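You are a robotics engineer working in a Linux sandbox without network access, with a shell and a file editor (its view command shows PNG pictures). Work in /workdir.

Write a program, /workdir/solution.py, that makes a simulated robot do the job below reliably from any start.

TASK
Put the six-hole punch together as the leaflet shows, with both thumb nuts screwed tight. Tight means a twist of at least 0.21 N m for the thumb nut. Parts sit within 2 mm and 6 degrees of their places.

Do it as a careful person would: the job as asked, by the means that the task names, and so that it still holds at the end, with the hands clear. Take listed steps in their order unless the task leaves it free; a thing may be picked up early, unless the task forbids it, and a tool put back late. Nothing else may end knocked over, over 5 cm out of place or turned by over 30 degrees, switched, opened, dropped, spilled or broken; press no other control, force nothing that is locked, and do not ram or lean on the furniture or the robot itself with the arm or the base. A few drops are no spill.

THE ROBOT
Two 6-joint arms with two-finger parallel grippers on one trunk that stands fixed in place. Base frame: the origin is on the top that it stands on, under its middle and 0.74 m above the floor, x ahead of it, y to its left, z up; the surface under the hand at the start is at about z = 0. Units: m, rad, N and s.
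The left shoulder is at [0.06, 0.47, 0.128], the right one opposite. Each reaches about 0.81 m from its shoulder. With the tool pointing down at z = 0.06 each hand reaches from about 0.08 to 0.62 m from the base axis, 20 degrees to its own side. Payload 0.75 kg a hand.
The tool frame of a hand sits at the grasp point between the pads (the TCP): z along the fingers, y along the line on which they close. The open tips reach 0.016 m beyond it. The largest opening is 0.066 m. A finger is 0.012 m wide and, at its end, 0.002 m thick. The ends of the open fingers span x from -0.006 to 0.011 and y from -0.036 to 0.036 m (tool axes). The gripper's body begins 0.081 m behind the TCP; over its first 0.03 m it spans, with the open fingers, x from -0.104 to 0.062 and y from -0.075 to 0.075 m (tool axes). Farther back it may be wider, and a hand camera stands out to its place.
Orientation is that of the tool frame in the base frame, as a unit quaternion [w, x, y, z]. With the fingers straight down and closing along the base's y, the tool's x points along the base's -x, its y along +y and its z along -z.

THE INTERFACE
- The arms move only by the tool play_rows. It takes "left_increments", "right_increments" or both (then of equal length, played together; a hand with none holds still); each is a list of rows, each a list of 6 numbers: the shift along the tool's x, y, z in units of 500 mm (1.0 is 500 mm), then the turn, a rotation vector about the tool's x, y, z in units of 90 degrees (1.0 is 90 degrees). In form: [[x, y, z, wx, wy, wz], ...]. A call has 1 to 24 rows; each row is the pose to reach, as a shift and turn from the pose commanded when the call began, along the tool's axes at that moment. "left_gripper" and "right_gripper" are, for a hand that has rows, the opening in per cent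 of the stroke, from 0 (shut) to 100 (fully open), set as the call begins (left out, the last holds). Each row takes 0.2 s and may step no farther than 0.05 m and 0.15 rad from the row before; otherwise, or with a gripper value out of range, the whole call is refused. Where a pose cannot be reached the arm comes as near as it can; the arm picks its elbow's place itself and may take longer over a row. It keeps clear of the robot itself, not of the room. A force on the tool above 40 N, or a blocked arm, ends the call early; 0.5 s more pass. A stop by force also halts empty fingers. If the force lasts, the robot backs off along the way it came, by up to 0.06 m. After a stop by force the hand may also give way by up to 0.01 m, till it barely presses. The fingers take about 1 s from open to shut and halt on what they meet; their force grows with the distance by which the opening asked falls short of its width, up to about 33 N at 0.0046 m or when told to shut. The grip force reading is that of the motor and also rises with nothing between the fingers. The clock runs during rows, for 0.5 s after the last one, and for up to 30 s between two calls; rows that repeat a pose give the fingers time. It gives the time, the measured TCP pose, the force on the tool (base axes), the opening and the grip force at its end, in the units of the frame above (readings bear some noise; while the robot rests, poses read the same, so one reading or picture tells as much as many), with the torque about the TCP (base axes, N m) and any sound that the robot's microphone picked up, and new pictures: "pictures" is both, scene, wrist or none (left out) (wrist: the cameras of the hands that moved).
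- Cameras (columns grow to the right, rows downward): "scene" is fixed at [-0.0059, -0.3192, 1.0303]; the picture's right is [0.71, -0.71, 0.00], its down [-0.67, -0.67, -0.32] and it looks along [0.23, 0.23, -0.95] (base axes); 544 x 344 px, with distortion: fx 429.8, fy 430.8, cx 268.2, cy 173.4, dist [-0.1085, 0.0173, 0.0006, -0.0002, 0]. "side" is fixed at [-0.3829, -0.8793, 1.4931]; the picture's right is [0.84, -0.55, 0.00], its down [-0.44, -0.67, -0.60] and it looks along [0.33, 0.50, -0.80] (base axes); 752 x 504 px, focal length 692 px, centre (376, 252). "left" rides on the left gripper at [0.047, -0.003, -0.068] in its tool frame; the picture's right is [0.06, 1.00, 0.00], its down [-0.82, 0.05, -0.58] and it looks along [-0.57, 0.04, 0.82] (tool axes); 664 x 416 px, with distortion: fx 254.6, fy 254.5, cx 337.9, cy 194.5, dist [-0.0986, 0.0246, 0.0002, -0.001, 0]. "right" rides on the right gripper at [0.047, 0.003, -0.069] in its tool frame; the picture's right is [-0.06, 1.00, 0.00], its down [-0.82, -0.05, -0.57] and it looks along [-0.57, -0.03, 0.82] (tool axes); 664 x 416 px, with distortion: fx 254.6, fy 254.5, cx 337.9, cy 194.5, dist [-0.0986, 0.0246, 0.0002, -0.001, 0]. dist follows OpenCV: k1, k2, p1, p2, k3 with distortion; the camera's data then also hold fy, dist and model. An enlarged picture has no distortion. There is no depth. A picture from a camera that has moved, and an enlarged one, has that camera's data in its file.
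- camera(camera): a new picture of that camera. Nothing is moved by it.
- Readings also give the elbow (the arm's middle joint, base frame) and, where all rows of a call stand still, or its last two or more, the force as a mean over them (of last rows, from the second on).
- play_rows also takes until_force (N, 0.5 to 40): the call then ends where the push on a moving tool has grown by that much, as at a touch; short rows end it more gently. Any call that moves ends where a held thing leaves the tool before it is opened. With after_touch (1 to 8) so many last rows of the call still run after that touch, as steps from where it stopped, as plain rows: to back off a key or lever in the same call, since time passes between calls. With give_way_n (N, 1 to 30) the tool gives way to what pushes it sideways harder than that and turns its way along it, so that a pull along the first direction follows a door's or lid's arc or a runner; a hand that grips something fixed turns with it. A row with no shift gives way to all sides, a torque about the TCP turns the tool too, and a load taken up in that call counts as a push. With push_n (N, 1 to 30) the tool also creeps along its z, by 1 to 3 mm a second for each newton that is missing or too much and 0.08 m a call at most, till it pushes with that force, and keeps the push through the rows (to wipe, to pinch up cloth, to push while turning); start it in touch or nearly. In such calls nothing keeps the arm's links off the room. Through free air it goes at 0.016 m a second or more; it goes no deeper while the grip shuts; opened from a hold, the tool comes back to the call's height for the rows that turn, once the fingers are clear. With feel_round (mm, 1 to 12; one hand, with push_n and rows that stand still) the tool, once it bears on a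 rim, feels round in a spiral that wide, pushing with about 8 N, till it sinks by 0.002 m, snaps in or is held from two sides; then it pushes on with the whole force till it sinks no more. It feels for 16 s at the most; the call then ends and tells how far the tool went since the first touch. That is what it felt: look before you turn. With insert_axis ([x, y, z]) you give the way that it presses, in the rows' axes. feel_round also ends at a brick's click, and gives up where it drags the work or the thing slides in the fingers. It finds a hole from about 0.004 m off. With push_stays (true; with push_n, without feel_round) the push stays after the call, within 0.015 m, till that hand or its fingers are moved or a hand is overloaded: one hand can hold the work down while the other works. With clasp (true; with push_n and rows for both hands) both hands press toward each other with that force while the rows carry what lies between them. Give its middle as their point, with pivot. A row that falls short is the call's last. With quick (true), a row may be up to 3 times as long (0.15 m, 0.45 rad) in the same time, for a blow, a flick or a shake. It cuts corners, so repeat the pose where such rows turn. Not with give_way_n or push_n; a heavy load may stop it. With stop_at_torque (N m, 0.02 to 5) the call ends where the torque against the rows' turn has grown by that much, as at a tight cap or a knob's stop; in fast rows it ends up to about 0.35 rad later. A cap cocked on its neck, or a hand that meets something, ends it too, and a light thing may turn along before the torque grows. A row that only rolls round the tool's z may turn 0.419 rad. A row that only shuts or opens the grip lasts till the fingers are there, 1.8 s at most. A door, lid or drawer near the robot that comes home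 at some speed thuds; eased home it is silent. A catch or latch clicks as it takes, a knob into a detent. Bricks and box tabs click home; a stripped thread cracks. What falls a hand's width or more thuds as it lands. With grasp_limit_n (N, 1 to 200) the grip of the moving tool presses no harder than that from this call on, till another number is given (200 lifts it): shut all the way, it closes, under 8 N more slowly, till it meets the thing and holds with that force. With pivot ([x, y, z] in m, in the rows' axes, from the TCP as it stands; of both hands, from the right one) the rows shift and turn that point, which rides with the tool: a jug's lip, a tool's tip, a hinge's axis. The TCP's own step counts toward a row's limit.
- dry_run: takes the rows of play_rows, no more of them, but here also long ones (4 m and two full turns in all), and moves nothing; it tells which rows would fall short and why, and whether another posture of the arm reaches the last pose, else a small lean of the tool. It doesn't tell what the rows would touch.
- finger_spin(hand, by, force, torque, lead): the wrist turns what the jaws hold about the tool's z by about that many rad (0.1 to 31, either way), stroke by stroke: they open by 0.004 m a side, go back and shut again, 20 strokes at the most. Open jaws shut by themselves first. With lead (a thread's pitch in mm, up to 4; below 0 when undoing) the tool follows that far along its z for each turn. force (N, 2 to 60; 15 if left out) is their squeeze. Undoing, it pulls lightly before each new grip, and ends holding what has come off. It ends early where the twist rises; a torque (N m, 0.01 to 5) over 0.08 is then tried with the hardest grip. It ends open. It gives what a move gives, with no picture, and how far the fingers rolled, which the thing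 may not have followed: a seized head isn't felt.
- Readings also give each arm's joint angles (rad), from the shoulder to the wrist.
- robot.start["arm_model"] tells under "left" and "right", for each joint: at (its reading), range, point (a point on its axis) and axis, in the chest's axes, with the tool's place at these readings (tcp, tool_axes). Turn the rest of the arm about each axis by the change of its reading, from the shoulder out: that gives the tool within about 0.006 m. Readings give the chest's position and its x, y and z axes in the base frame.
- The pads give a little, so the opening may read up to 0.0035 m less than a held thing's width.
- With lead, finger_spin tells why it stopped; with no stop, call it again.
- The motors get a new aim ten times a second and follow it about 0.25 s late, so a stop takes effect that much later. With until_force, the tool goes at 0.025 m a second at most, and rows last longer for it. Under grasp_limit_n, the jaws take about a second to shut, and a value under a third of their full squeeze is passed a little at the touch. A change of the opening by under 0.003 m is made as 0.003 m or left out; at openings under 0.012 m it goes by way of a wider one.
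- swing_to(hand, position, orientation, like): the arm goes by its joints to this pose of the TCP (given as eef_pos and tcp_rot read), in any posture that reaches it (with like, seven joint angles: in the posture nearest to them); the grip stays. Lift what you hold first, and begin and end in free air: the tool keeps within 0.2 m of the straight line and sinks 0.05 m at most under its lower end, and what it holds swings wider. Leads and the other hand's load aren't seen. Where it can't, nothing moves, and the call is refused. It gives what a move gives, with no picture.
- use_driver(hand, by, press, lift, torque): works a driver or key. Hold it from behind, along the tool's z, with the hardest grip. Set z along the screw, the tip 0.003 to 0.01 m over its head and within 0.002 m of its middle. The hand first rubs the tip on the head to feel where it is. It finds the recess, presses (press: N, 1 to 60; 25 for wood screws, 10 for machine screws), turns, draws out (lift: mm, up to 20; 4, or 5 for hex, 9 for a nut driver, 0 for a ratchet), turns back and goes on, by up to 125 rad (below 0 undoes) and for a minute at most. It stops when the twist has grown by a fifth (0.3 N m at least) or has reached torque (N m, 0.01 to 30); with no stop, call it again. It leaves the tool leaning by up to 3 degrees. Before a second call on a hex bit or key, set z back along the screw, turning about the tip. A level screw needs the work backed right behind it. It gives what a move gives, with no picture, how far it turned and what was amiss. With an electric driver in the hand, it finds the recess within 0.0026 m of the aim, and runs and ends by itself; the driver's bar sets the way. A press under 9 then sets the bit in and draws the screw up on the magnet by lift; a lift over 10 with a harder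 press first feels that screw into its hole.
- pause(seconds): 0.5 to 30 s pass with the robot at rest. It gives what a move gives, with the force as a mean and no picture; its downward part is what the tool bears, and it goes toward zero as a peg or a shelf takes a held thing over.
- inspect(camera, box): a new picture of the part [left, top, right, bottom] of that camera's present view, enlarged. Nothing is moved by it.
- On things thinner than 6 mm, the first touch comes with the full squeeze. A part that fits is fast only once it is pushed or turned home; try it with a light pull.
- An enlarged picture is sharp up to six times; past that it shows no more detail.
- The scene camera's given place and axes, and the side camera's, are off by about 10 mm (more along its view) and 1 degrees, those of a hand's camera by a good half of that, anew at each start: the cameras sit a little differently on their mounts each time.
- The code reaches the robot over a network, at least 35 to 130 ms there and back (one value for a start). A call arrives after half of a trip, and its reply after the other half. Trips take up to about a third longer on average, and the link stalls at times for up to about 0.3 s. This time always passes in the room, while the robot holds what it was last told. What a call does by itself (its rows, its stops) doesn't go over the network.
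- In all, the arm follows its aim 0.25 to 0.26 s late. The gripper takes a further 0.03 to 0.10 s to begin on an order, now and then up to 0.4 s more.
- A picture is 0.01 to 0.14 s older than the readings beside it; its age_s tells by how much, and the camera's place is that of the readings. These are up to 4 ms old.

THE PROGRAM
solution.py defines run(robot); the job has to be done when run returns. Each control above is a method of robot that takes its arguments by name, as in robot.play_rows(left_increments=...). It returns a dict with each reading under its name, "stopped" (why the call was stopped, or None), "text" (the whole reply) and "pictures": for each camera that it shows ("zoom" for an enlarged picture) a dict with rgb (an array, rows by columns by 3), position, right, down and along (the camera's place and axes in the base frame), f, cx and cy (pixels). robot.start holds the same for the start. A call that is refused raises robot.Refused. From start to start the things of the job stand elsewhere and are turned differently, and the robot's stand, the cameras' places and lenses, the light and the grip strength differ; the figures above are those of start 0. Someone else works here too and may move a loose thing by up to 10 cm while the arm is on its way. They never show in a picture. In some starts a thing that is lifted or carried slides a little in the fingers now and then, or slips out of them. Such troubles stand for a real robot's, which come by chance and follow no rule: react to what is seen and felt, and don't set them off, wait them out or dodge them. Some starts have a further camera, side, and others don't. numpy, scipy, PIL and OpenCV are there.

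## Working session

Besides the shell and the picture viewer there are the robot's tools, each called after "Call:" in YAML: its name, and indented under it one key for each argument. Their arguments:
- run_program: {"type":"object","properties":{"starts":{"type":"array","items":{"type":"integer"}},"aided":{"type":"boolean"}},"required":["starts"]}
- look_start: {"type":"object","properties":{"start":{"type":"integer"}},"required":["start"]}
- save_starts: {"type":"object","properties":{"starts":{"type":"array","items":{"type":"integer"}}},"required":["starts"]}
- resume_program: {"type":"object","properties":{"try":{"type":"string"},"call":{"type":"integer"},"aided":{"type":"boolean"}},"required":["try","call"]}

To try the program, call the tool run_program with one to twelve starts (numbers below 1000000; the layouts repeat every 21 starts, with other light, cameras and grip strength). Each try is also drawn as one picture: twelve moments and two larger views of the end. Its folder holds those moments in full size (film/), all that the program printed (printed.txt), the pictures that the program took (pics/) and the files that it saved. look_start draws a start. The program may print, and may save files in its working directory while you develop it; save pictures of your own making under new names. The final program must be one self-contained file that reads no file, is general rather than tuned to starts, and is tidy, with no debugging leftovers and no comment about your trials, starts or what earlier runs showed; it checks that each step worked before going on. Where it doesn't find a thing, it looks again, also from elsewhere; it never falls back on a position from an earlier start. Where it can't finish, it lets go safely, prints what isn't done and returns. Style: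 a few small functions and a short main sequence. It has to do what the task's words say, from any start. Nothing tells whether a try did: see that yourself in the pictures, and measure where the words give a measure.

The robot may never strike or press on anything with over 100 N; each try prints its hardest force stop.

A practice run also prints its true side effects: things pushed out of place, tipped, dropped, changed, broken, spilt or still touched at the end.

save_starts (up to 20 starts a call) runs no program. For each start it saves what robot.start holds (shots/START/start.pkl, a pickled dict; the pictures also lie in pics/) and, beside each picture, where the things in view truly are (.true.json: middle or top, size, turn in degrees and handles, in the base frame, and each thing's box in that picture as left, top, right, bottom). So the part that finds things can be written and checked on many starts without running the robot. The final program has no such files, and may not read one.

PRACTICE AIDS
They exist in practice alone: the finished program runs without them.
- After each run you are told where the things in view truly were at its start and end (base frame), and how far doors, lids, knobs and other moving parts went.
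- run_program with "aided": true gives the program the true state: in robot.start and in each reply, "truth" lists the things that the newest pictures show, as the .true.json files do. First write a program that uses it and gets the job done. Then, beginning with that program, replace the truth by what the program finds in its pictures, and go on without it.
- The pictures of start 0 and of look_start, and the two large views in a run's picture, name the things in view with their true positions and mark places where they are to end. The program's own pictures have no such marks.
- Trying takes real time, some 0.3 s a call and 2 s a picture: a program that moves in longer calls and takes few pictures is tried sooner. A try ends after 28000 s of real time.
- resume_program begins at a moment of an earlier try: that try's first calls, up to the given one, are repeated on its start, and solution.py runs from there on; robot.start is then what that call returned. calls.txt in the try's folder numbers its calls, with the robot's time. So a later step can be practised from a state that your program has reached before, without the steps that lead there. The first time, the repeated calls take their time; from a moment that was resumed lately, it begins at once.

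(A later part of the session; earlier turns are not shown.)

```bash
cd /workdir; cat src/i_job.py
```

```text
# ---------------------------------------------------------------- the job

@dataclass
class Step:
    """Where parts of one kind go; the heights are those of their undersides, in the base part's frame."""
    kind: Kind
    base: Kind
    places: tuple
    clear: float   # above this the part is free to move sideways
    rims: tuple    # edges on which it can catch
    seat: float


STEPS = [Step(DIE, FOOT, (0,), 58, (58, 43), 16), Step(COLLAR, FOOT, STUDS, 58, (58, 43), 22),
         Step(GUIDE, FOOT, (0,), 58, (58, 43), 30), Step(NUT, FOOT, STUDS, 58, (58,), 51),
         Step(SPRING, GUIDE, PUNCHES, 14, (14,), 11), Step(PIN, GUIDE, PUNCHES, 31, (11,), 1),
         Step(PRESS, GUIDE, (0,), 59, (59,), 41)]
HOVER = 32
MOST_SETBACKS, MOST_TURNS = 9, 130
NUT_HOME, STROKE = 44, .95
LEAST_TWIST, FULL_TWIST = .31, .38  # N m as read, of which the wrist's friction takes about .05


@dataclass
class Plan:
    arm: Arm
    pick: np.ndarray    # the part's pose, turned so that the grasp suits it
    opening: float
    aside: float        # how far the closing fingers draw a bar out of a tight spot
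    grasp: np.ndarray
    target: np.ndarray  # the pose that the part is to have


def empty_places(bench, step):
    taken = [apply(inv(base.pose), part.pose[:3, 3])[0]
             for base, part in product(bench.all(step.base), bench.all(step.kind, fitted=True))]
    return [x for x in step.places if all(abs(x - other) > 9 for other in taken)]


def seated(T, seat, tolerance):
    gap = inv(seat) @ T
    return gap[2, 3] < tolerance and norm(gap[:2, 3]) < tolerance and norm(gap[:2, 2]) < .12


def next_seats(bench, step, part):
    """The outermost empty places that no other loose part lies on; the inner ones stay free for a leaning hand."""
    base, others = bench.all(step.base)[0].pose, [other for other in bench.all(step.kind, fitted=False) if other is not part]
    empty = [x for x in empty_places(bench, step) if vacant(apply(base, X * x), [], others)]
    return [base @ shift(x, 0, step.seat) for x in empty if all(other * x <= x * x for other in empty)]


def free_spots(bench, part, lying):
    """Poses at roomy places on the table, well within the nearer arm's reach; a lying part is best taken across the arm's plane."""
    grid, shoulder = table_grid(15, np.array([[30, -380], [400, 380]])).reshape(-1, 3), np.array([60, 470 * np.sign(part.middle[1]), 0])
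    room = np.min([solid.distance(grid + 10 * Z) for solid in bench.solids(part)], axis=0)
    worth = np.minimum(room, 60) - abs(norm(grid - shoulder, axis=1) - 330) / 8
    spots = RANDOM.permutation(grid[np.argsort(-worth)[:20]])[:4]
    if lying:
        return [laid_down(part.kind, shift(*spot) @ turn(Z, np.arctan2(*(shoulder - spot)[1::-1]) + yaw))
                for spot, yaw in zip(spots, (1.3, -1.3, 1.3, -1.3))]
    return [shift(*spot) for spot in spots]


def make_plan(bench, part, targets, chance, worst):
    """The arm, grasp and target that leave the most room, here and there; with chance, one of the good ones."""
    kind, solids, width = part.kind, bench.solids(part), part.kind.grip[0]
    standing = all(T[2, 2] > .7 for T in targets)
    pitches = range(-30, 31, 10) if part.upright else (45, 50, 55, 60) if standing else (70, 80, 90, 100)
    ways = [(width + 12, 0, 0), (width + 7, 0, 1)] + [(width + 23, aside, 5) for aside in (-8, 8) if not kind.round]
    balls = {opening: gripper_balls(opening) for opening in (width + 4, *(way[0] for way in ways))}
    body, plans = balls[width + 4][balls[width + 4][:, 2] < -30], []
    placing = np.vstack([balls[width + 4], *[SIGHT_LINE] * (kind in (SPRING, PIN))])
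    for arm, pitch in product(bench.arms, np.radians(pitches)):
        G, lean = grasp(kind, pitch, part.upright), max(2 * pitch, -8 * pitch)
        lean += 2 * (kind is PIN and .3 < pitch < .8)  # its head would hide its shank from the camera
        if any(np.min(solid.distance(apply(G, body[:, :3])) - body[:, 3]) < 7 for solid in kind.solids):
            continue
        picks = ranked(((merit(arm, part.pose @ S @ shift(y=aside) @ G, HOVER, balls[opening], solids) - cost, part.pose @ S, opening, aside)
                        for S in symmetries(kind, part.upright) for opening, aside, cost in ways), worst - 10, chance)
        places = ranked(((merit(arm, T @ S @ G, 45, placing, solids), T @ S)
                         for T in targets for S in symmetries(kind, standing) if picks), worst - 10, chance)
        plans += [(here + there - lean, Plan(arm, *pick, G, target))
                  for (here, *pick), (there, target) in product(picks[:12:3 if kind.round else 1], places[:4:3])]
    for total, plan in ranked(plans, worst):
        arm = plan.arm
        bench.park(bench.other(arm))
        ends = [arm.joints(T @ plan.grasp) for T in (plan.pick @ shift(y=plan.aside), plan.target)]
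        note("merit", total)  # DEV
        if arm.reaches([q for end in ends for q in (raised(arm, end, 130), end, raised(arm, end, 130))][:5]):
            return plan
    return None


def picture_of(arm, part):
    return arm.look(part.corners() if part.kind in (COLLAR, SPRING, PIN) else None)


def see_base(bench, base, picture):
    """The pose of the foot or the guide bar as this picture has it."""
    found = bench.measure(picture, base, spread(2, 2, 1, .003, .003, .01))
    if found.quality < .4:
        raise Setback(f"the {base.kind.name} is not where it was")
    bench.shift_punch(found.pose @ inv(base.pose))
    return found.pose


class Carry:
    """One part in one hand, from where it is found to where it is let go."""

    def __init__(self, bench, part, plan):
        self.bench, self.part, self.plan = bench, part, plan
        self.arm, self.kind, self.held = plan.arm, part.kind, inv(plan.grasp)

    def holding(self):
        return -5.5 < self.arm.opening - self.kind.grip[0] < 1.8

    def check_grip(self):
        if not self.holding():
            raise Setback(f"the {self.kind.name} is not in the fingers")
        self.part.pose = self.arm.tool(self.arm.q) @ self.held

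    def fetch(self, lift=HOVER):
        """Looks at the part from close by, grips it and lifts it."""
        arm, part, plan, kind = self.arm, self.part, self.plan, self.kind
        part.pose = plan.pick
        self.bench.travel(arm, shift(z=HOVER) @ part.pose @ shift(y=plan.aside) @ plan.grasp, opening=plan.opening)
        pinch = apply(part.pose, Z * kind.grip[1])
        above = pinch[2] - (kind.grip[1] if part.upright else kind.grip[0] / 2) - self.bench.surface(pinch * [[1, 1, 0]])[0, 2]
        resting = (kind is SPRING and not part.leaning or not part.upright) and abs(above) < 3.5  # one picture shows their height poorly
        part.pose = shift(z=-above * resting) @ part.pose
        if not kind.round:
            doubt = spread(3, 3, 1.5, .002, .01, .01)
        elif part.upright:
            lean = .04 if part.leaning else .002
            doubt = about(Z * kind.grip[1], spread(3, 3, .2 if resting else 1, lean, lean, .001))
        else:
            doubt = about(Z * kind.grip[1], spread(.2 if resting else 1, 3, 3, .15, .02, .001))
        found = self.bench.measure(picture_of(arm, part), part, doubt)
        if found.quality < .45:
            raise Setback(f"the {kind.name} is not where it was")
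        part.pose = plan.pick = found.pose @ shift(y=plan.aside)
        T = part.pose @ plan.grasp
        arm.glide(shift(z=14) @ T, 12)
        arm.glide(T)
        arm.settle(T, (.8, .8, 1, .015, .015, .015))
        arm.grip(0)
        self.held = inv(arm.tool(arm.q)) @ part.pose
        self.held[1, 3] -= apply(self.held, Z * kind.grip[1])[1]
        self.check_grip()
        arm.rise(lift)
        self.check_grip()

    def see_part(self, picture, sunk=False):
        """Measures how the part sits in the fingers, and searches more widely if it seems to have slid.
        A pin's lean shows only by its shank, which its head or, once it has sunk in, its spring may hide."""
        self.check_grip()
        pinch, eye = Z * self.kind.grip[1], (inv(self.held) @ self.arm.mount())[:3, 3]
        model = head_edges if self.kind is PIN and (sunk or below_head(eye)[0] < 5) else None

        def measured(along, down, lean):
            doubt = about(pinch, spread(along, .3, down, .005, .003 if model else lean, .0003 if self.kind.round else .01))
            return self.bench.measure(picture, self.part, doubt, self.held, model)

        if self.kind is SPRING:  # its distance doesn't show well, so it has either kept its height or slid straight down
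            found = measured(1.5, .15, .1)
            if abs(apply(inv(self.part.pose) @ found.pose, pinch)[0]) > 1.3:
                found = measured(.2, 4, .1)
        else:
            found = measured(.3 if model and sunk else 1.5, 1.5, .03)
            if found.quality < SURE:
                wider = measured(3, 4, .1)
                found = wider if wider.quality > found.quality + .12 else found
        if found.quality > .3:
            self.part.pose, self.held = found.pose, inv(self.arm.tool(self.arm.q)) @ found.pose

    def set_down(self, place):
        """Puts the part on the bench in this pose."""
        arm = self.arm
        self.bench.travel(arm, shift(z=HOVER) @ place @ inv(self.held), held=self.part)
        self.see_part(picture_of(arm, self.part))
        T = place @ inv(self.held)
        arm.glide(shift(z=9) @ T)
        arm.settle(T, (.6, .6, 1, .02, .02, .02), self.held[:3, 3], hovering=True)
        arm.glide(shift(z=-.5) @ T, 3)
        self.check_grip()
        self.let_go()

    def deliver(self):
        self.set_down(self.plan.target)

    def let_go(self):
        self.arm.grip(self.kind.grip[0] + 5)
        self.arm.rise(HOVER)

    def give_up(self):
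        """Puts a part that is still held back where it came from, and draws the hand clear."""
        try:
            if self.holding():
                self.arm.rise(max(0, 50 - self.part.pose[2, 3]) + 25)
                self.check_grip()
                self.set_down(self.plan.pick)
        finally:
            self.bench.focus = self.arm.tool(self.arm.q)[:3, 3]
            self.let_go()


class Fitting(Carry):
    """Takes a part to its seat in the punch."""

    def __init__(self, bench, part, plan, step):
        super().__init__(bench, part, plan)
        self.step, self.base = step, bench.all(step.base)[0]
        self.frame = self.base.pose
        self.seat = inv(self.frame) @ plan.target

    def tool_at(self, height, aside=(0, 0)):
        return self.frame @ shift(*aside, height - self.step.seat) @ self.seat @ inv(self.held)

    def viewpoint(self):
        """A tool pose near the seat from which the base part shows best; the hand would hide the narrow guide bar."""
        if self.base.kind is FOOT:
            return self.tool_at(self.step.clear + 14)
        arm, picture, solids = self.arm, copy(self.arm.lens), self.bench.solids(self.part)
        balls = np.vstack([gripper_balls(arm.opening), self.part.balls(arm.tool(arm.q))]) + [0, 0, 0, 6]

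        def doubt(T):
            if merit(arm, T, 0, balls, solids) < -2:
                return np.inf
            picture.q, picture.opening, self.part.pose = arm.joints(T), arm.opening, T @ self.held
            slope = Edges(picture, GUIDE.edges, self.frame, picture.mask(self.bench.in_front(picture, self.base))).slope
            return np.trace(about(-self.seat[:3, 3], inv(slope.T @ slope + inv(spread(2, 2, 1, .003, .003, .01))))[:2, :2])

        height = max(self.step.clear, 31) + 14
        moves = [np.zeros(6), *RANDOM.uniform((-45, -45, 0, -.2, -.2, -1.6), (45, 45, 40, .2, .2, 1.6), (150, 6))]
        T = min((self.tool_at(height + move[2], move[:2]) @ twist([0, 0, 0, *move[3:]]) for move in moves), key=doubt)
        self.check_grip()
        return T

    def aim(self, aside):
        """Measures the part and its seat in one place, hovers over the seat and dips by the shoulder alone."""
        arm, rim = self.arm, self.step.rims[0]
        self.bench.travel(arm, self.viewpoint(), held=self.part)
        self.check_grip()
        whole = arm.look()
        self.see_part(picture_of(arm, self.part) if self.kind in (COLLAR, SPRING, PIN) else whole)
        self.frame = see_base(self.bench, self.base, whole) @ shift(*aside)
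        if self.kind is PIN:
            self.check_spring(whole)
        if self.base.kind is GUIDE:
            self.bench.travel(arm, self.tool_at(max(self.step.clear, 31) + 8), held=self.part)
        arm.glide(self.tool_at(rim + 4))
        tolerances = (.35, .35, 1, .02, .02, .05) if self.kind.round else (.4, .4, 1, .008, .008, .0025)
        arm.settle(self.tool_at(rim - 1), tolerances, self.held[:3, 3], hovering=True)
        for _ in range(2):
            above = (inv(self.frame) @ arm.tool(arm.q) @ self.held)[2, 3] - rim
            if above > -2.3:
                arm.follow([arm.dipped(above + 4)], step=3)

    def check_spring(self, picture):
        """A pin may only go where its spring still stands."""
        spring = min(self.bench.all(SPRING, fitted=True), key=lambda spring: norm(spring.middle - apply(self.frame, self.seat[:3, 3])))
        share = picture.green_share(spring.corners(), [pin.corners() for pin in self.bench.all(PIN)])
        note("  spring share", float(share))  # DEV
        if share < .08:
            spring.fitted = False
            raise Setback("a spring has left its pocket")

    def height(self):
        """That of the part's underside, at the higher end of a bar."""
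        self.check_grip()
        if self.kind not in (COLLAR, NUT):
            self.see_part(picture_of(self.arm, self.part), sunk=True)
        T = inv(self.frame) @ self.part.pose
        note("  at", xyy(inv(self.seat) @ T) + [0, 0, self.step.seat, 0, 0, 0], self.arm.robot.last[self.arm.side + "_wrist_force"])  # DEV
        return T[2, 3] + abs(T[2, 0]) * (self.kind.spot[0] / 2 - 15) * (not self.kind.round)

    def work_past(self, rim):
        """Sways the part down past a rim, wider each time; a little way only, as a bar that catches at one end would wedge."""
        for depth, swing in ((4, .011),) if self.kind is SPRING else ((2.7, .013), (3.5, .016), (4.5, .022), (6, .028)):
            height = self.height()
            if height < rim - 1.7:
                return True
            if height < rim + 1.5:
                self.arm.glide(self.tool_at(rim + 1), 4)
            self.arm.sway(self.arm.joints(self.tool_at(rim - depth)), swing * np.array([1, 1, .7 * (not self.kind.round)]))
        return self.height() < rim - 1.7

    def lower(self):
        arm, step = self.arm, self.step
        for rim in step.rims:
            if rim < step.rims[0]:
                arm.glide(self.tool_at(rim + (-3.5 if self.kind.round else 4.5)), 4)
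            if not self.work_past(rim):
                return False
        if self.kind is SPRING:  # it may sit higher in the fingers than it seems, and still be on the rim
            arm.sway(arm.joints(self.tool_at(step.seat - 1.5)), np.array([.009, .009, 0]))
            return True
        arm.glide(self.tool_at(step.seat - .5), 4)
        return self.work_past(step.seat + 4)

    def learn_distance(self):
        """A spring that seems to stop short of the guide bar's face sits that much farther from the camera."""
        above = (inv(self.frame) @ self.part.pose)[2, 3] - self.step.clear
        eye = (inv(self.held) @ self.arm.mount())[:3, 3]
        self.held = self.held @ shift(*-eye / eye[2] * np.clip(above, 0, 2))

    def deliver(self):
        """Aims at the seat, and if the part doesn't go in, a little to each side of it."""
        for aside in ((0, 0), (0, 0), (.7, 0), (-.7, 0), (0, .7), (0, -.7)):
            self.aim(aside)
            if self.lower():
                return self.release()
            if self.kind is SPRING:
                self.learn_distance()
            self.arm.glide(self.tool_at(self.step.clear + 8), 5)
            self.check_grip()
        raise Setback(f"the {self.kind.name} does not go in")

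    def release(self):
        """Lets go and checks that the part sits in its place; steel on steel shows only a part of its outline."""
        part = self.part
        self.let_go()
        part.pose = self.frame @ self.seat
        found = self.bench.measure(picture_of(self.arm, part), part, spread(1, 1, 1.5, .05, .05, .005))
        if found.quality < (.55 if self.kind is SPRING else .28) or not seated(found.pose, part.pose, 3):
            raise Setback(f"the {self.kind.name} has not stayed in its place")
        part.pose, part.fitted = self.base.pose @ self.seat, True


def choose(bench, step, chance):
    """A loose part of a step's kind on its way to a seat; one that lies may first be stood up, or laid where that can be done."""
    punch = [solid for thing in bench.things if thing.fitted for solid in thing.solids()]
    loose = sorted(bench.all(step.kind, fitted=False),
                   key=lambda part: (min(solid.distance(part.middle) for solid in punch) > 20, part.quality < .5, part.upright))
    for worst, part in product((-6, -20), loose):
        bench.focus = part.middle
        plan = (part.upright or part.kind is PIN) and make_plan(bench, part, next_seats(bench, step, part), chance, worst)
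        if plan:
            return Fitting(bench, part, plan, step)
        for lying in () if part.upright else (False, True):
            plan = make_plan(bench, part, free_spots(bench, part, lying), chance, worst)
            if plan:
                return Carry(bench, part, plan)
    raise Setback(f"no {step.kind.name} is to be seen where a hand can take it")


def fit_part(bench, step, chance):
    carry = choose(bench, step, chance)
    try:
        carry.fetch(max(HOVER, step.clear + 8 - step.seat))
        carry.deliver()
    except TROUBLES:
        carry.give_up()
        raise


def shows_seated(picture, part, T):
    """Whether a picture from the side shows a spring's coils in this pose, or a pin's head that hides the upper ones."""
    if part.kind is SPRING:
        share = picture.green_share(cylinder(6, 5, 13).moved(T).corners())
        note("  side spring", float(share))  # DEV
        return share > .15
    found = fit([picture], head_edges, T, about(Z * 35, spread(.7, .7, 1.5, .01, .01, .001)))
    share = picture.green_share(PIN_HEAD.moved(T).corners())
    note("  side pin", found.quality, tw6(inv(T) @ found.pose)[:3], float(share))  # DEV
    return found.quality > .4 and seated(found.pose, T, 1.8) and share < .1


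def check_row(bench):
    """Looks at the springs and pins from the side, and again from elsewhere if one is not seen in its seat."""
    guide, unseen = bench.all(GUIDE)[0], bench.all(SPRING, fitted=True) + bench.all(PIN, fitted=True)
    for _ in range(3):
        picture = bench.side_view(guide)
        frame = bench.measure(picture, guide, spread(2, 2, 1, .003, .003, .005)).pose
        for part in unseen:
            part.checked = shows_seated(picture, part, frame @ inv(guide.pose) @ part.pose)
        unseen = [part for part in unseen if not part.checked]
        if not unseen:
            return
    for part in unseen:
        part.fitted, bench.focus = False, part.middle
    raise Setback(f"a {unseen[0].kind.name} is not in its seat")


def run_down(arm, strokes, way=1):
    """Turns a nut stroke by stroke with a light grip; tells whether it has come to a stop."""
    middle, options = arm.command[5], dict(grasp_limit_n=12, stop_at_torque=.1) if way > 0 else {}
    for _ in range(strokes):
        arm.roll(middle - way * STROKE, NUT.grip[0] + 6)
        stopped = arm.roll(middle + way * STROKE, 0, 80, **options)
        note("  stroke", stopped, arm.q[5] - middle, arm.opening, arm.moment) if stopped else 0  # DEV
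        if stopped:
            break
    arm.roll(middle, NUT.grip[0] + 6, grasp_limit_n=200)
    return stopped


def twist_home(arm):
    """Turns a nut on in small steps with the hardest grip, till the pads slip; tells the twist that it has borne."""
    middle = arm.command[5]
    arm.roll(middle - STROKE / 2)
    arm.grip(0)
    twists, borne, opening = [0], 0, arm.opening
    while borne < FULL_TWIST and arm.command[5] < middle + STROKE and arm.opening > opening - 1.3:
        arm.roll(arm.command[5] + .04)
        twists.append(arm.moment)
        borne = np.mean(sorted(twists)[-2:])
        note("  twist %.3f %.3f" % (arm.command[5] - middle, arm.q[5] - arm.command[5]), arm.moment, arm.opening)  # DEV
        if borne > LEAST_TWIST and arm.moment < borne - .03:
            break
    arm.roll(arm.command[5] - .03)
    arm.roll(middle, NUT.grip[0] + 6)
    return borne


def tighten(bench, nut):
    """Screws a nut that sits on its stud down, with the hand upright and the fingers clear of the guide bar's post."""
    foot, G, balls, solids = bench.things[0], grasp(NUT, 0), gripper_balls(36), bench.solids(nut)
    seats = [shift(*apply(inv(foot.pose), nut.pose[:3, 3])) @ S for S in symmetries(FOOT)]
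    arm, seat = max(product(bench.arms, seats), key=lambda option: min(
        merit(option[0], foot.pose @ option[1] @ turn(Z, yaw) @ G, HOVER, balls, solids) for yaw in (-1, 0, 1)))
    bench.focus, borne = nut.middle, 0
    bench.travel(arm, shift(z=15) @ foot.pose @ seat @ G, opening=NUT.grip[0] + 8)
    try:
        for _ in range(12):
            picture = arm.look()
            frame = see_base(bench, foot, picture)
            nut.pose = frame @ seat
            found = bench.measure(picture, nut, spread(.6, .6, 2, .005, .005, .001))
            note("nut", xyy(inv(frame) @ found.pose))  # DEV
            nut.fitted = found.quality > .4
            if not nut.fitted:
                raise Setback("a thumb nut is not on its stud")
            seat[2, 3] = (inv(frame) @ found.pose)[2, 3]
            nut.pose, nut.checked = foot.pose @ seat, borne > LEAST_TWIST and seat[2, 3] < NUT_HOME + 1.8
            if nut.checked:
                return
            T = frame @ seat @ shift(z=-.5) @ G
            arm.glide(T)
            arm.settle(T, (.4, .4, 1, .01, .01, .05), 0 * Z)
            stopped, low = run_down(arm, 6), seat[2, 3] < NUT_HOME + 4
            borne = twist_home(arm) if stopped and low else 0
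            if stopped and not low:
                run_down(arm, 3, way=-1)
        raise Setback("a thumb nut does not come tight")
    finally:
        arm.grip(NUT.grip[0] + 8, grasp_limit_n=200)
        arm.rise(HOVER)


def undone(bench):
    return [step for step in STEPS if empty_places(bench, step)]


def recover(bench):
    """Looks the bench over again; a part that has reached its seat after all counts as fitted."""
    step = undone(bench)[0]
    base = inv(bench.things[0].pose) @ bench.all(step.base)[0].pose
    places = [base @ shift(x) for x in empty_places(bench, step)]
    bench.hints = [Thing(step.kind, place @ shift(z=z)) for place in places for z in (step.seat, *step.rims)]
    bench.look_again()
    for part, place in product(bench.all(step.kind, fitted=False), places):
        seat = bench.things[0].pose @ place @ shift(z=step.seat)
        if part.quality > .5 and seated(part.pose, seat, 1.6):
            part.pose, part.fitted = seat, True


def advance(bench, chance):
    """Does the next thing that the leaflet asks for."""
    unchecked = [part for part in bench.things if part.kind in (NUT, SPRING, PIN) and part.fitted and not part.checked]
    if not unchecked:
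        fit_part(bench, undone(bench)[0], chance)
    elif unchecked[0].kind is NUT:
        tighten(bench, unchecked[0])
    else:
        check_row(bench)


def finish(bench):
    """Takes both hands away and says what is left to do."""
    for arm in bench.arms:
        try:
            bench.park(arm)
        except TROUBLES:
            arm.follow([arm.dipped(-100)])
    left = [step.kind.name for step in undone(bench)]
    left += ["tightening a thumb nut" for nut in bench.all(NUT, fitted=True) if not nut.checked]
    print("Not done: " + ", ".join(left) if left else "The punch is put together.")


def run(robot):
    bench, setbacks, lost = Bench(robot), 0, False
    for _ in range(MOST_TURNS):
        if not undone(bench) or setbacks == MOST_SETBACKS:
            break
        try:
            if not bench.things:
                bench.start(variation=min(setbacks, 1))
            elif lost:
                recover(bench)
            else:
                advance(bench, chance=min(setbacks, 2))
            lost = False
        except TROUBLES as trouble:
            note("SETBACK", trouble, "" if isinstance(trouble, Setback) else traceback.format_exc())  # DEV
            print("Setback:", str(trouble)[:90])
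            setbacks, lost = setbacks + 1, True
    finish(bench)
```

```bash
cd /workdir; cat src/b_vision.py; cat dev/off.py; cat dev/s30.py
```

```text
# ---------------------------------------------------------------- pictures

class Picture:
    """A hand camera's picture with the joint angles and the opening at which it was taken."""

    def __init__(self, data, arm):
        self.rgb, self.arm, self.q, self.opening = data["rgb"], arm, arm.q, arm.opening
        self.focal = np.array([data["f"], data.get("fy", data["f"])])
        self.centre = np.array([data["cx"], data["cy"]]) - .5
        self.dist = data.get("dist", np.zeros(5))
        self.size = np.array(self.rgb.shape[1::-1])

    def camera(self):
        return self.arm.tool(self.q) @ self.arm.mount()

    def pixels(self, points):
        """Pixel positions of points given in the camera's frame."""
        xy = points[..., :2] / np.maximum(points[..., 2:], 2)
        k1, k2, p1, p2 = self.dist[:4]
        r2 = np.minimum(np.sum(xy * xy, -1, keepdims=True), 5)
        xy = xy * (1 + k1 * r2 + k2 * r2 * r2 + 2 * (xy @ [p2, p1])[..., None]) + r2 * [p2, p1]
        return self.centre + self.focal * xy

    def mask(self, outlines):
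        """1 where none of these convex bodies (corner points in the camera's frame) hides the view."""
        free = np.ones(self.size[::-1], np.uint8)
        for corners in outlines:
            uv = self.pixels(corners[corners[:, 2] > 2]).clip(-20000, 20000).astype(np.int32)
            if len(uv):
                cv2.fillConvexPoly(free, cv2.convexHull(uv), 0)
        return cv2.erode(free, np.ones((5, 5)), borderValue=0)

    def fingers(self):
        to_camera = inv(self.arm.mount())
        return [apply(to_camera, (part + Y * self.opening / 2) * [1, side, 1])
                for part in FINGER_PARTS for side in (1, -1)]

    def green(self, full):
        image = cv2.GaussianBlur(self.logarithmic(), (0, 0), .7)
        return ramp(image @ np.float32(GREEN) - .5 * np.maximum(image[..., 2] - image[..., 1], 0), full / 6, full)

    def green_share(self, body, covers=()):
        """How much of a convex body (corner points in the base frame) shows green, of what the covers leave free."""
        outline, *covers = (apply(inv(self.camera()), corners) for corners in (body, *covers))
        inside = (1 - self.mask([outline])) * self.mask(self.fingers() + covers)
        return np.mean(self.green(.17)[inside > 0]) if inside.sum() > 100 else np.nan

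    def coils_filled(self):
        """A copy that shows green springs as solid green, and nothing else."""
        gap = 1 + 2 * int(self.focal[0] / 90 + 1)
        green = cv2.morphologyEx(self.green(.3), cv2.MORPH_CLOSE, cv2.getStructuringElement(cv2.MORPH_ELLIPSE, (gap, gap)))
        filled = copy(self)
        filled.rgb = np.uint8(100 + green[..., None] * [-50, 50, 0])
        return filled

    def logarithmic(self):
        return np.log(self.rgb.astype(np.float32) + 12)

    def linear(self):
        return cv2.GaussianBlur((self.rgb.astype(np.float32) / 255) ** 1.5, (0, 0), .7)


def ramp(values, low, high):
    return np.clip((values - low) / (high - low), 0, 1)


def sample(image, uv):
    uv = uv.astype(np.float32)
    return cv2.remap(image, uv[..., 0], uv[..., 1], cv2.INTER_LINEAR, borderMode=cv2.BORDER_REPLICATE)


# ---------------------------------------------------------------- edge models
# A model gives, for an eye point in the part's frame, rows of [point, tangent, colour]: seen from
# the eye, that colour is stronger on the left of the tangent than on its right. ANY suits bare steel.

LIGHT, COOL, ANY = np.array([.33, .33, .33]), np.array([-1., 0, 1]), np.zeros(3)
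RED, GREEN, YELLOW = np.array([1., -1, 0]), np.array([-.8, 1, -.2]), np.array([.2, .6, -1.2])


def line(a, b, colour, count):
    a, b = np.array(a, float), np.array(b, float)
    steps = (np.arange(count)[:, None] + .5) / count
    return np.c_[a + (b - a) * steps, np.tile(np.r_[unit(b - a), colour], (count, 1))]


def arc(centre, radius, colour, count, middle=0, half=np.pi):
    a = middle + half * (2 * np.arange(count) + 1 - count) / count
    return np.c_[centre + radius * np.c_[np.cos(a), np.sin(a), 0 * a],
                 -np.sin(a), np.cos(a), 0 * a, np.tile(colour, (count, 1))]


def block(eye, length, width, bottom, top, colour, shaded=False):
    """The outline of a box. A shaded side may be as dark as the ground under it, so its upper edge
    counts too; neither edge does where the two look so close that they could be mixed up."""
    corners = np.array([[-1, -1, 0], [1, -1, 0], [1, 1, 0], [-1, 1, 0]]) * [length / 2, width / 2, 0]
    edges = [np.zeros((0, 9))]
    for a, b in zip(corners, np.roll(corners, -1, 0)):
        beyond, count = (eye - a) @ unit(a + b), 4 + int(norm(b - a) / 8)
        side = shaded * (top - bottom) * beyond / np.hypot(beyond, eye[2] - top)
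        if not .4 < side < 3:
            level = Z * (bottom if beyond > 0 else top)
            edges.append(line(a + level, b + level, colour, count))
        if side > 3:
            edges.append(line(a + Z * top, b + Z * top, LIGHT + colour / 2, count // 2))
    return np.vstack(edges)


def tube(eye, radius, bottom, top, colour, ends=(True, True)):
    """The outline of a cylinder on the z axis."""
    middle, half = np.arctan2(eye[1], eye[0]), np.arccos(min(1, radius / norm(eye[:2])))
    left, right = (radius * np.array([np.cos(a), np.sin(a), 0]) for a in (middle - half, middle + half))
    count = int(half * min(top - bottom, 16) / 2)
    edges = [line(right + Z * bottom, right + Z * top, colour, count), line(left + Z * top, left + Z * bottom, colour, count)]
    for z, facing, way, shown in ((bottom, eye[2] < bottom, 1, ends[0]), (top, eye[2] > top, -1, ends[1])):
        side, span = (middle + np.pi, np.pi - half) if facing else (middle, half)
        edges.append(arc(Z * z, radius, colour * (-way if facing else way), int(span * 7) * shown, side, span))
    return np.vstack(edges)


def holes(places, z, radius, count=10):
    return np.vstack([arc([x, 0, z], radius, -LIGHT, count) for x in places])


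@dataclass
class Fit:
    pose: np.ndarray
    information: np.ndarray
    quality: float


class Edges:
    """A model's edge points as one picture should show them, with their derivatives by the part's pose."""

    def __init__(self, picture, model, T, free):
        T = inv(picture.camera()) @ T
        edges = model(inv(T)[:3, 3])
        uv = picture.pixels(apply(T, edges[:, :3]))
        column, row = uv.clip(0, picture.size - 1).astype(int).T
        seen = free[row, column] > 0
        self.points, self.uv, self.colour, self.hidden = edges[seen, :3], uv[seen], edges[seen, 6:], np.sum(~seen)
        moved = [self.points + .01 * d for d in (X, Y, Z)]
        by_shift = np.stack([picture.pixels(apply(T, m)) - self.uv for m in moved], -1) / .01
        self.tangent = unit(np.einsum("nkp,np->nk", by_shift, edges[seen, 3:6]))
        self.normal = self.tangent @ [[0, 1], [-1, 0]]
        self.motion = np.concatenate([by_shift, np.cross(self.points[:, None], by_shift)], -1)
        self.tolerance = 1 + .08 * picture.focal[0] / norm(apply(T, self.points), axis=1)
        self.slope = np.einsum("nk,nkp->np", self.normal, self.motion)

    def scatter(self, covariance):
        return np.sqrt(np.mean(np.einsum("np,pq,nq->n", self.slope, covariance, self.slope)))

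    def agreement(self, image, twists, blur):
        """How well the blurred picture's gradients agree with the edges, for each of many small moves."""
        colours, which = np.unique(self.colour, axis=0, return_inverse=True)
        image = cv2.GaussianBlur(image, (0, 0), blur) @ np.float32([c if c.any() else LIGHT for c in colours]).T
        down, right = np.gradient(image, axis=(0, 1))
        uv = np.rint(self.uv + np.moveaxis(self.motion @ twists.T, -1, 0)).astype(int)
        at = uv[..., 1].clip(0, len(image) - 1), uv[..., 0].clip(0, image.shape[1] - 1), which.ravel()
        score = np.tanh(-14 * blur * (right[at] * self.normal[:, 0] + down[at] * self.normal[:, 1]))
        return np.where(self.colour.any(1), score, abs(score)).sum(1)

    def offsets(self, image, reach):
        """The distance along each normal to the nearest clear edge in the picture, and whether there is one."""
        steps = np.arange(-reach - 1.5, reach + 1.6, .5)
        path = self.uv[:, None] + self.normal[:, None] * steps[:, None]
        profile = sum(sample(image, path + k * self.tangent[:, None]) for k in (-.8, 0, .8)) / 3
        change = (profile[:, :-2] - profile[:, 2:]) / (profile.mean((1, 2), keepdims=True) + .04)
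        fall = np.where(self.colour.any(1)[:, None], np.einsum("nsc,nc->ns", change, self.colour), norm(change, axis=2) * .4)
        before, here, after, steps = fall[:, :-2], fall[:, 1:-1], fall[:, 2:], steps[2:-2]
        peaks = np.where((here >= before) & (here > after), here, 0)
        best = np.arange(len(fall)), np.argmax(peaks * np.exp(-.5 * (steps / reach) ** 2), 1)
        fine = (before[best] - after[best]) / (before[best] - 2 * here[best] + after[best] - 1e-9)
        return steps[best[1]] + .25 * fine.clip(-1, 1), peaks[best] > .025


def rough_fit(views, model, T, covariance):
    """Random search, from a blurred picture to a sharp one."""
    images = [picture.logarithmic() for picture, _ in views]
    for _ in range(7):
        seen = [(Edges(picture, model, T, free), image) for (picture, free), image in zip(views, images)]
        seen = [(edges, image) for edges, image in seen if len(edges.uv)]
        scatter = max([edges.scatter(covariance) for edges, _ in seen], default=0)
        if scatter < 1.2:
            break
        twists = RANDOM.multivariate_normal(np.zeros(6), covariance, 1500)
        scores = sum(edges.agreement(image, twists, np.clip(scatter / 3, 1.2, 7)) for edges, image in seen)
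        best = twists[np.argsort(-scores)[:24]]
        T, covariance = T @ twist(best[:5].mean(0)), np.cov(best.T) + covariance / 25
    return T


def fine_fit(views, model, T, guess, prior):
    images = [picture.linear() for picture, _ in views]
    for reach in (4.5, 3.5, 3, 2.5, 2, 2):
        information, pull, matches = np.zeros((6, 6)), prior @ untwist(inv(T) @ guess), []
        for (picture, free), image in zip(views, images):
            edges = Edges(picture, model, T, free)
            if len(edges.uv):
                offset, found = edges.offsets(image, round(reach * np.median(edges.tolerance)))
                misfit = offset / edges.tolerance
                weighted = edges.slope.T * found / (1 + (2.5 * misfit / reach) ** 2) ** 2 / (.7 * edges.tolerance) ** 2
                information, pull = information + weighted @ edges.slope, pull + weighted @ offset
                matches.extend(found & (abs(misfit) < 1))
        T = T @ twist(np.linalg.solve(information + prior, pull))
    return Fit(T, information, np.sum(matches) / (len(matches) + 8))


def fit(pictures, model, guess, covariance, hidden_by=Picture.fingers, tries=3):
    """The pose near a guess at which a model's edges best match the pictures."""
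    views, fits = [(picture, picture.mask(hidden_by(picture))) for picture in pictures], []
    while len(fits) < tries and all(f.quality < .8 for f in fits):
        fits.append(fine_fit(views, model, rough_fit(views, model, guess, covariance), guess, inv(covariance)))
    return max(fits, key=lambda f: f.quality)


def fit_coil(picture, guess, covariance, free):
    """The pose near a guess at which a drawing of a spring's wire best covers the green in a close picture."""
    turns = np.linspace(0, 7, 99)
    wire = np.c_[5.76 * np.cos(2 * np.pi * turns), 5.76 * np.sin(2 * np.pi * turns), np.interp(turns, (.55, 6.45), (.6, 19.4))]
    T = inv(picture.camera()) @ guess
    scale = 5 * apply(T, Z * 10)[2] / picture.focal[0]
    corner = picture.pixels(apply(T, Z * 10)) * scale - 90
    seen, free = (cv2.warpAffine(np.float32(image), np.c_[np.eye(2) * scale, -corner], (180, 180))
                  for image in (cv2.GaussianBlur(picture.green(.17), (0, 0), .4 / scale), free))

    def drawn(v, phase):
        uv = picture.pixels(apply(T @ twist([*v[:5], 0]) @ turn(Z, phase + v[5]), wire)) * scale - corner
        fine = cv2.polylines(np.zeros((540, 540), np.uint8), [np.int32(48 * uv + 16)], False, 255, 16, shift=4)
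        return cv2.resize(fine, (180, 180), interpolation=cv2.INTER_AREA) / np.float32(255)

    free = free * cv2.dilate(drawn(np.zeros(6), 0), np.ones((61, 61)))
    prior, steps, fits = inv(covariance + spread(0, 0, 0, 0, 0, .5)), np.array([.15, .15, .15, .012, .012, .05]), []
    for phase in np.arange(8) * np.pi / 4:
        v = np.zeros(6)
        for blur in (8, 8, 6, 4, 3, 2, 2, 1.3, 1, 1):
            gaps = np.array([cv2.GaussianBlur((seen - drawn(v + step, phase)) * free, (0, 0), blur)[::2, ::2].ravel()
                             for step in (0, *np.diag(steps))])
            slope = (gaps[0] - gaps[1:]) / steps[:, None]
            v = v + np.linalg.solve(slope @ slope.T + prior, slope @ gaps[0] - prior @ v)
        misfit = np.sum((free * (seen - drawn(v, phase))) ** 2)
        share = (np.sum(free * np.maximum(seen, drawn(v, phase))) - misfit) / (np.sum(free * np.maximum(seen, drawn(v, phase))) + 100)
        fits.append((misfit + 4 * v @ prior @ v, Fit(guess @ twist([*v[:5], 0]), slope @ slope.T, share ** 3)))
    return min(fits, key=lambda option: option[0])[1]


# offline helpers; exec after solution.py (dev build)
import glob,json
def mkpic(d,b):
    p=Picture.__new__(Picture);p.__dict__.update(d);p.rgb=cv2.imdecode(d['png'],1);p.arm=b.arms[d['side']=='right'];return p
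class R0:
    start=pickle.load(open('/workdir/shots/0/start.pkl','rb'))
def bench_of(s,robot=None):
    b=Bench(robot or R0());restore(b,s);return b
def load_survey(run):
    d=pickle.load(open(f'/workdir/runs/{run}/survey.pkl','rb'));b=bench_of(d['state']);return b,[[mkpic(p,b) for p in l] for l in d['pics']]
def load_fit(f):
    d=pickle.load(open(f,'rb'));b=bench_of(d['state']);return b,[mkpic(p,b) for p in d['pics']],b.things[d['thing']],d
def detected(run):
    f=f'/workdir/runs/{run}/detected.pkl'
    if not os.path.exists(f):
        b,(fi,cl,wi)=load_survey(run);b.calibrate(fi,cl,wi);b.find_parts(wi);pickle.dump(state(b),open(f,'wb'))
    return pickle.load(open(f,'rb'))
exec(open('/workdir/solution.py').read()); exec(open('/workdir/dev/off.py').read())
import re
note=lambda *a:None
for run in sys.argv[1:]:
    log=open(f'runs/{run}/log.txt').read().split('\n')
    plans=[(int(l.split()[0]),l) for l in log if 'PLAN' in l and 'None' not in l]+[(99999,'')]
    sb=[int(l.split()[0]) for l in log if 'SETBACK' in l]
    for (a,l),(e,_) in zip(plans,plans[1:]):
        if 'spring' not in l: continue
        out=[]
        for f in sorted(glob.glob(f'runs/{run}/fits/*_spring.pkl')):
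            n=int(os.path.basename(f)[:4])
            if a<n<e and len(out)<4:
                b,P,t,d=load_fit(f);p=P[0];T=d['pose']
                ray=unit((inv(T)@p.camera())[:3,3]-Z*10)
                cov=spread(.5,.5,.5,.03,.03,.001);cov[:3,:3]+=9*np.outer(ray,ray)
                r=fit_coil(p,T,about(Z*10,cov),p.mask(b.in_front(p,t)))
                out.append('%s%5.1f(%2d)'%('h' if d['held'] is not None else ' ',apply(inv(T)@r.pose,Z*10)[2],r.quality*100))
        ats=[re.sub(r'[\[\]]',' ',x).split()[4] for x in log if ' at ' in x and a<int(x.split()[0])<e]
        m=re.sub(r'[\[\]]',' ',l).split()
        print(run[9:],a,m[3][0],'%4.0f %4.0f'%(float(m[5]),float(m[6])),'p',m[10],*out,'|',*ats[:4],'SB'*any(a<s<e for s in sb))
```

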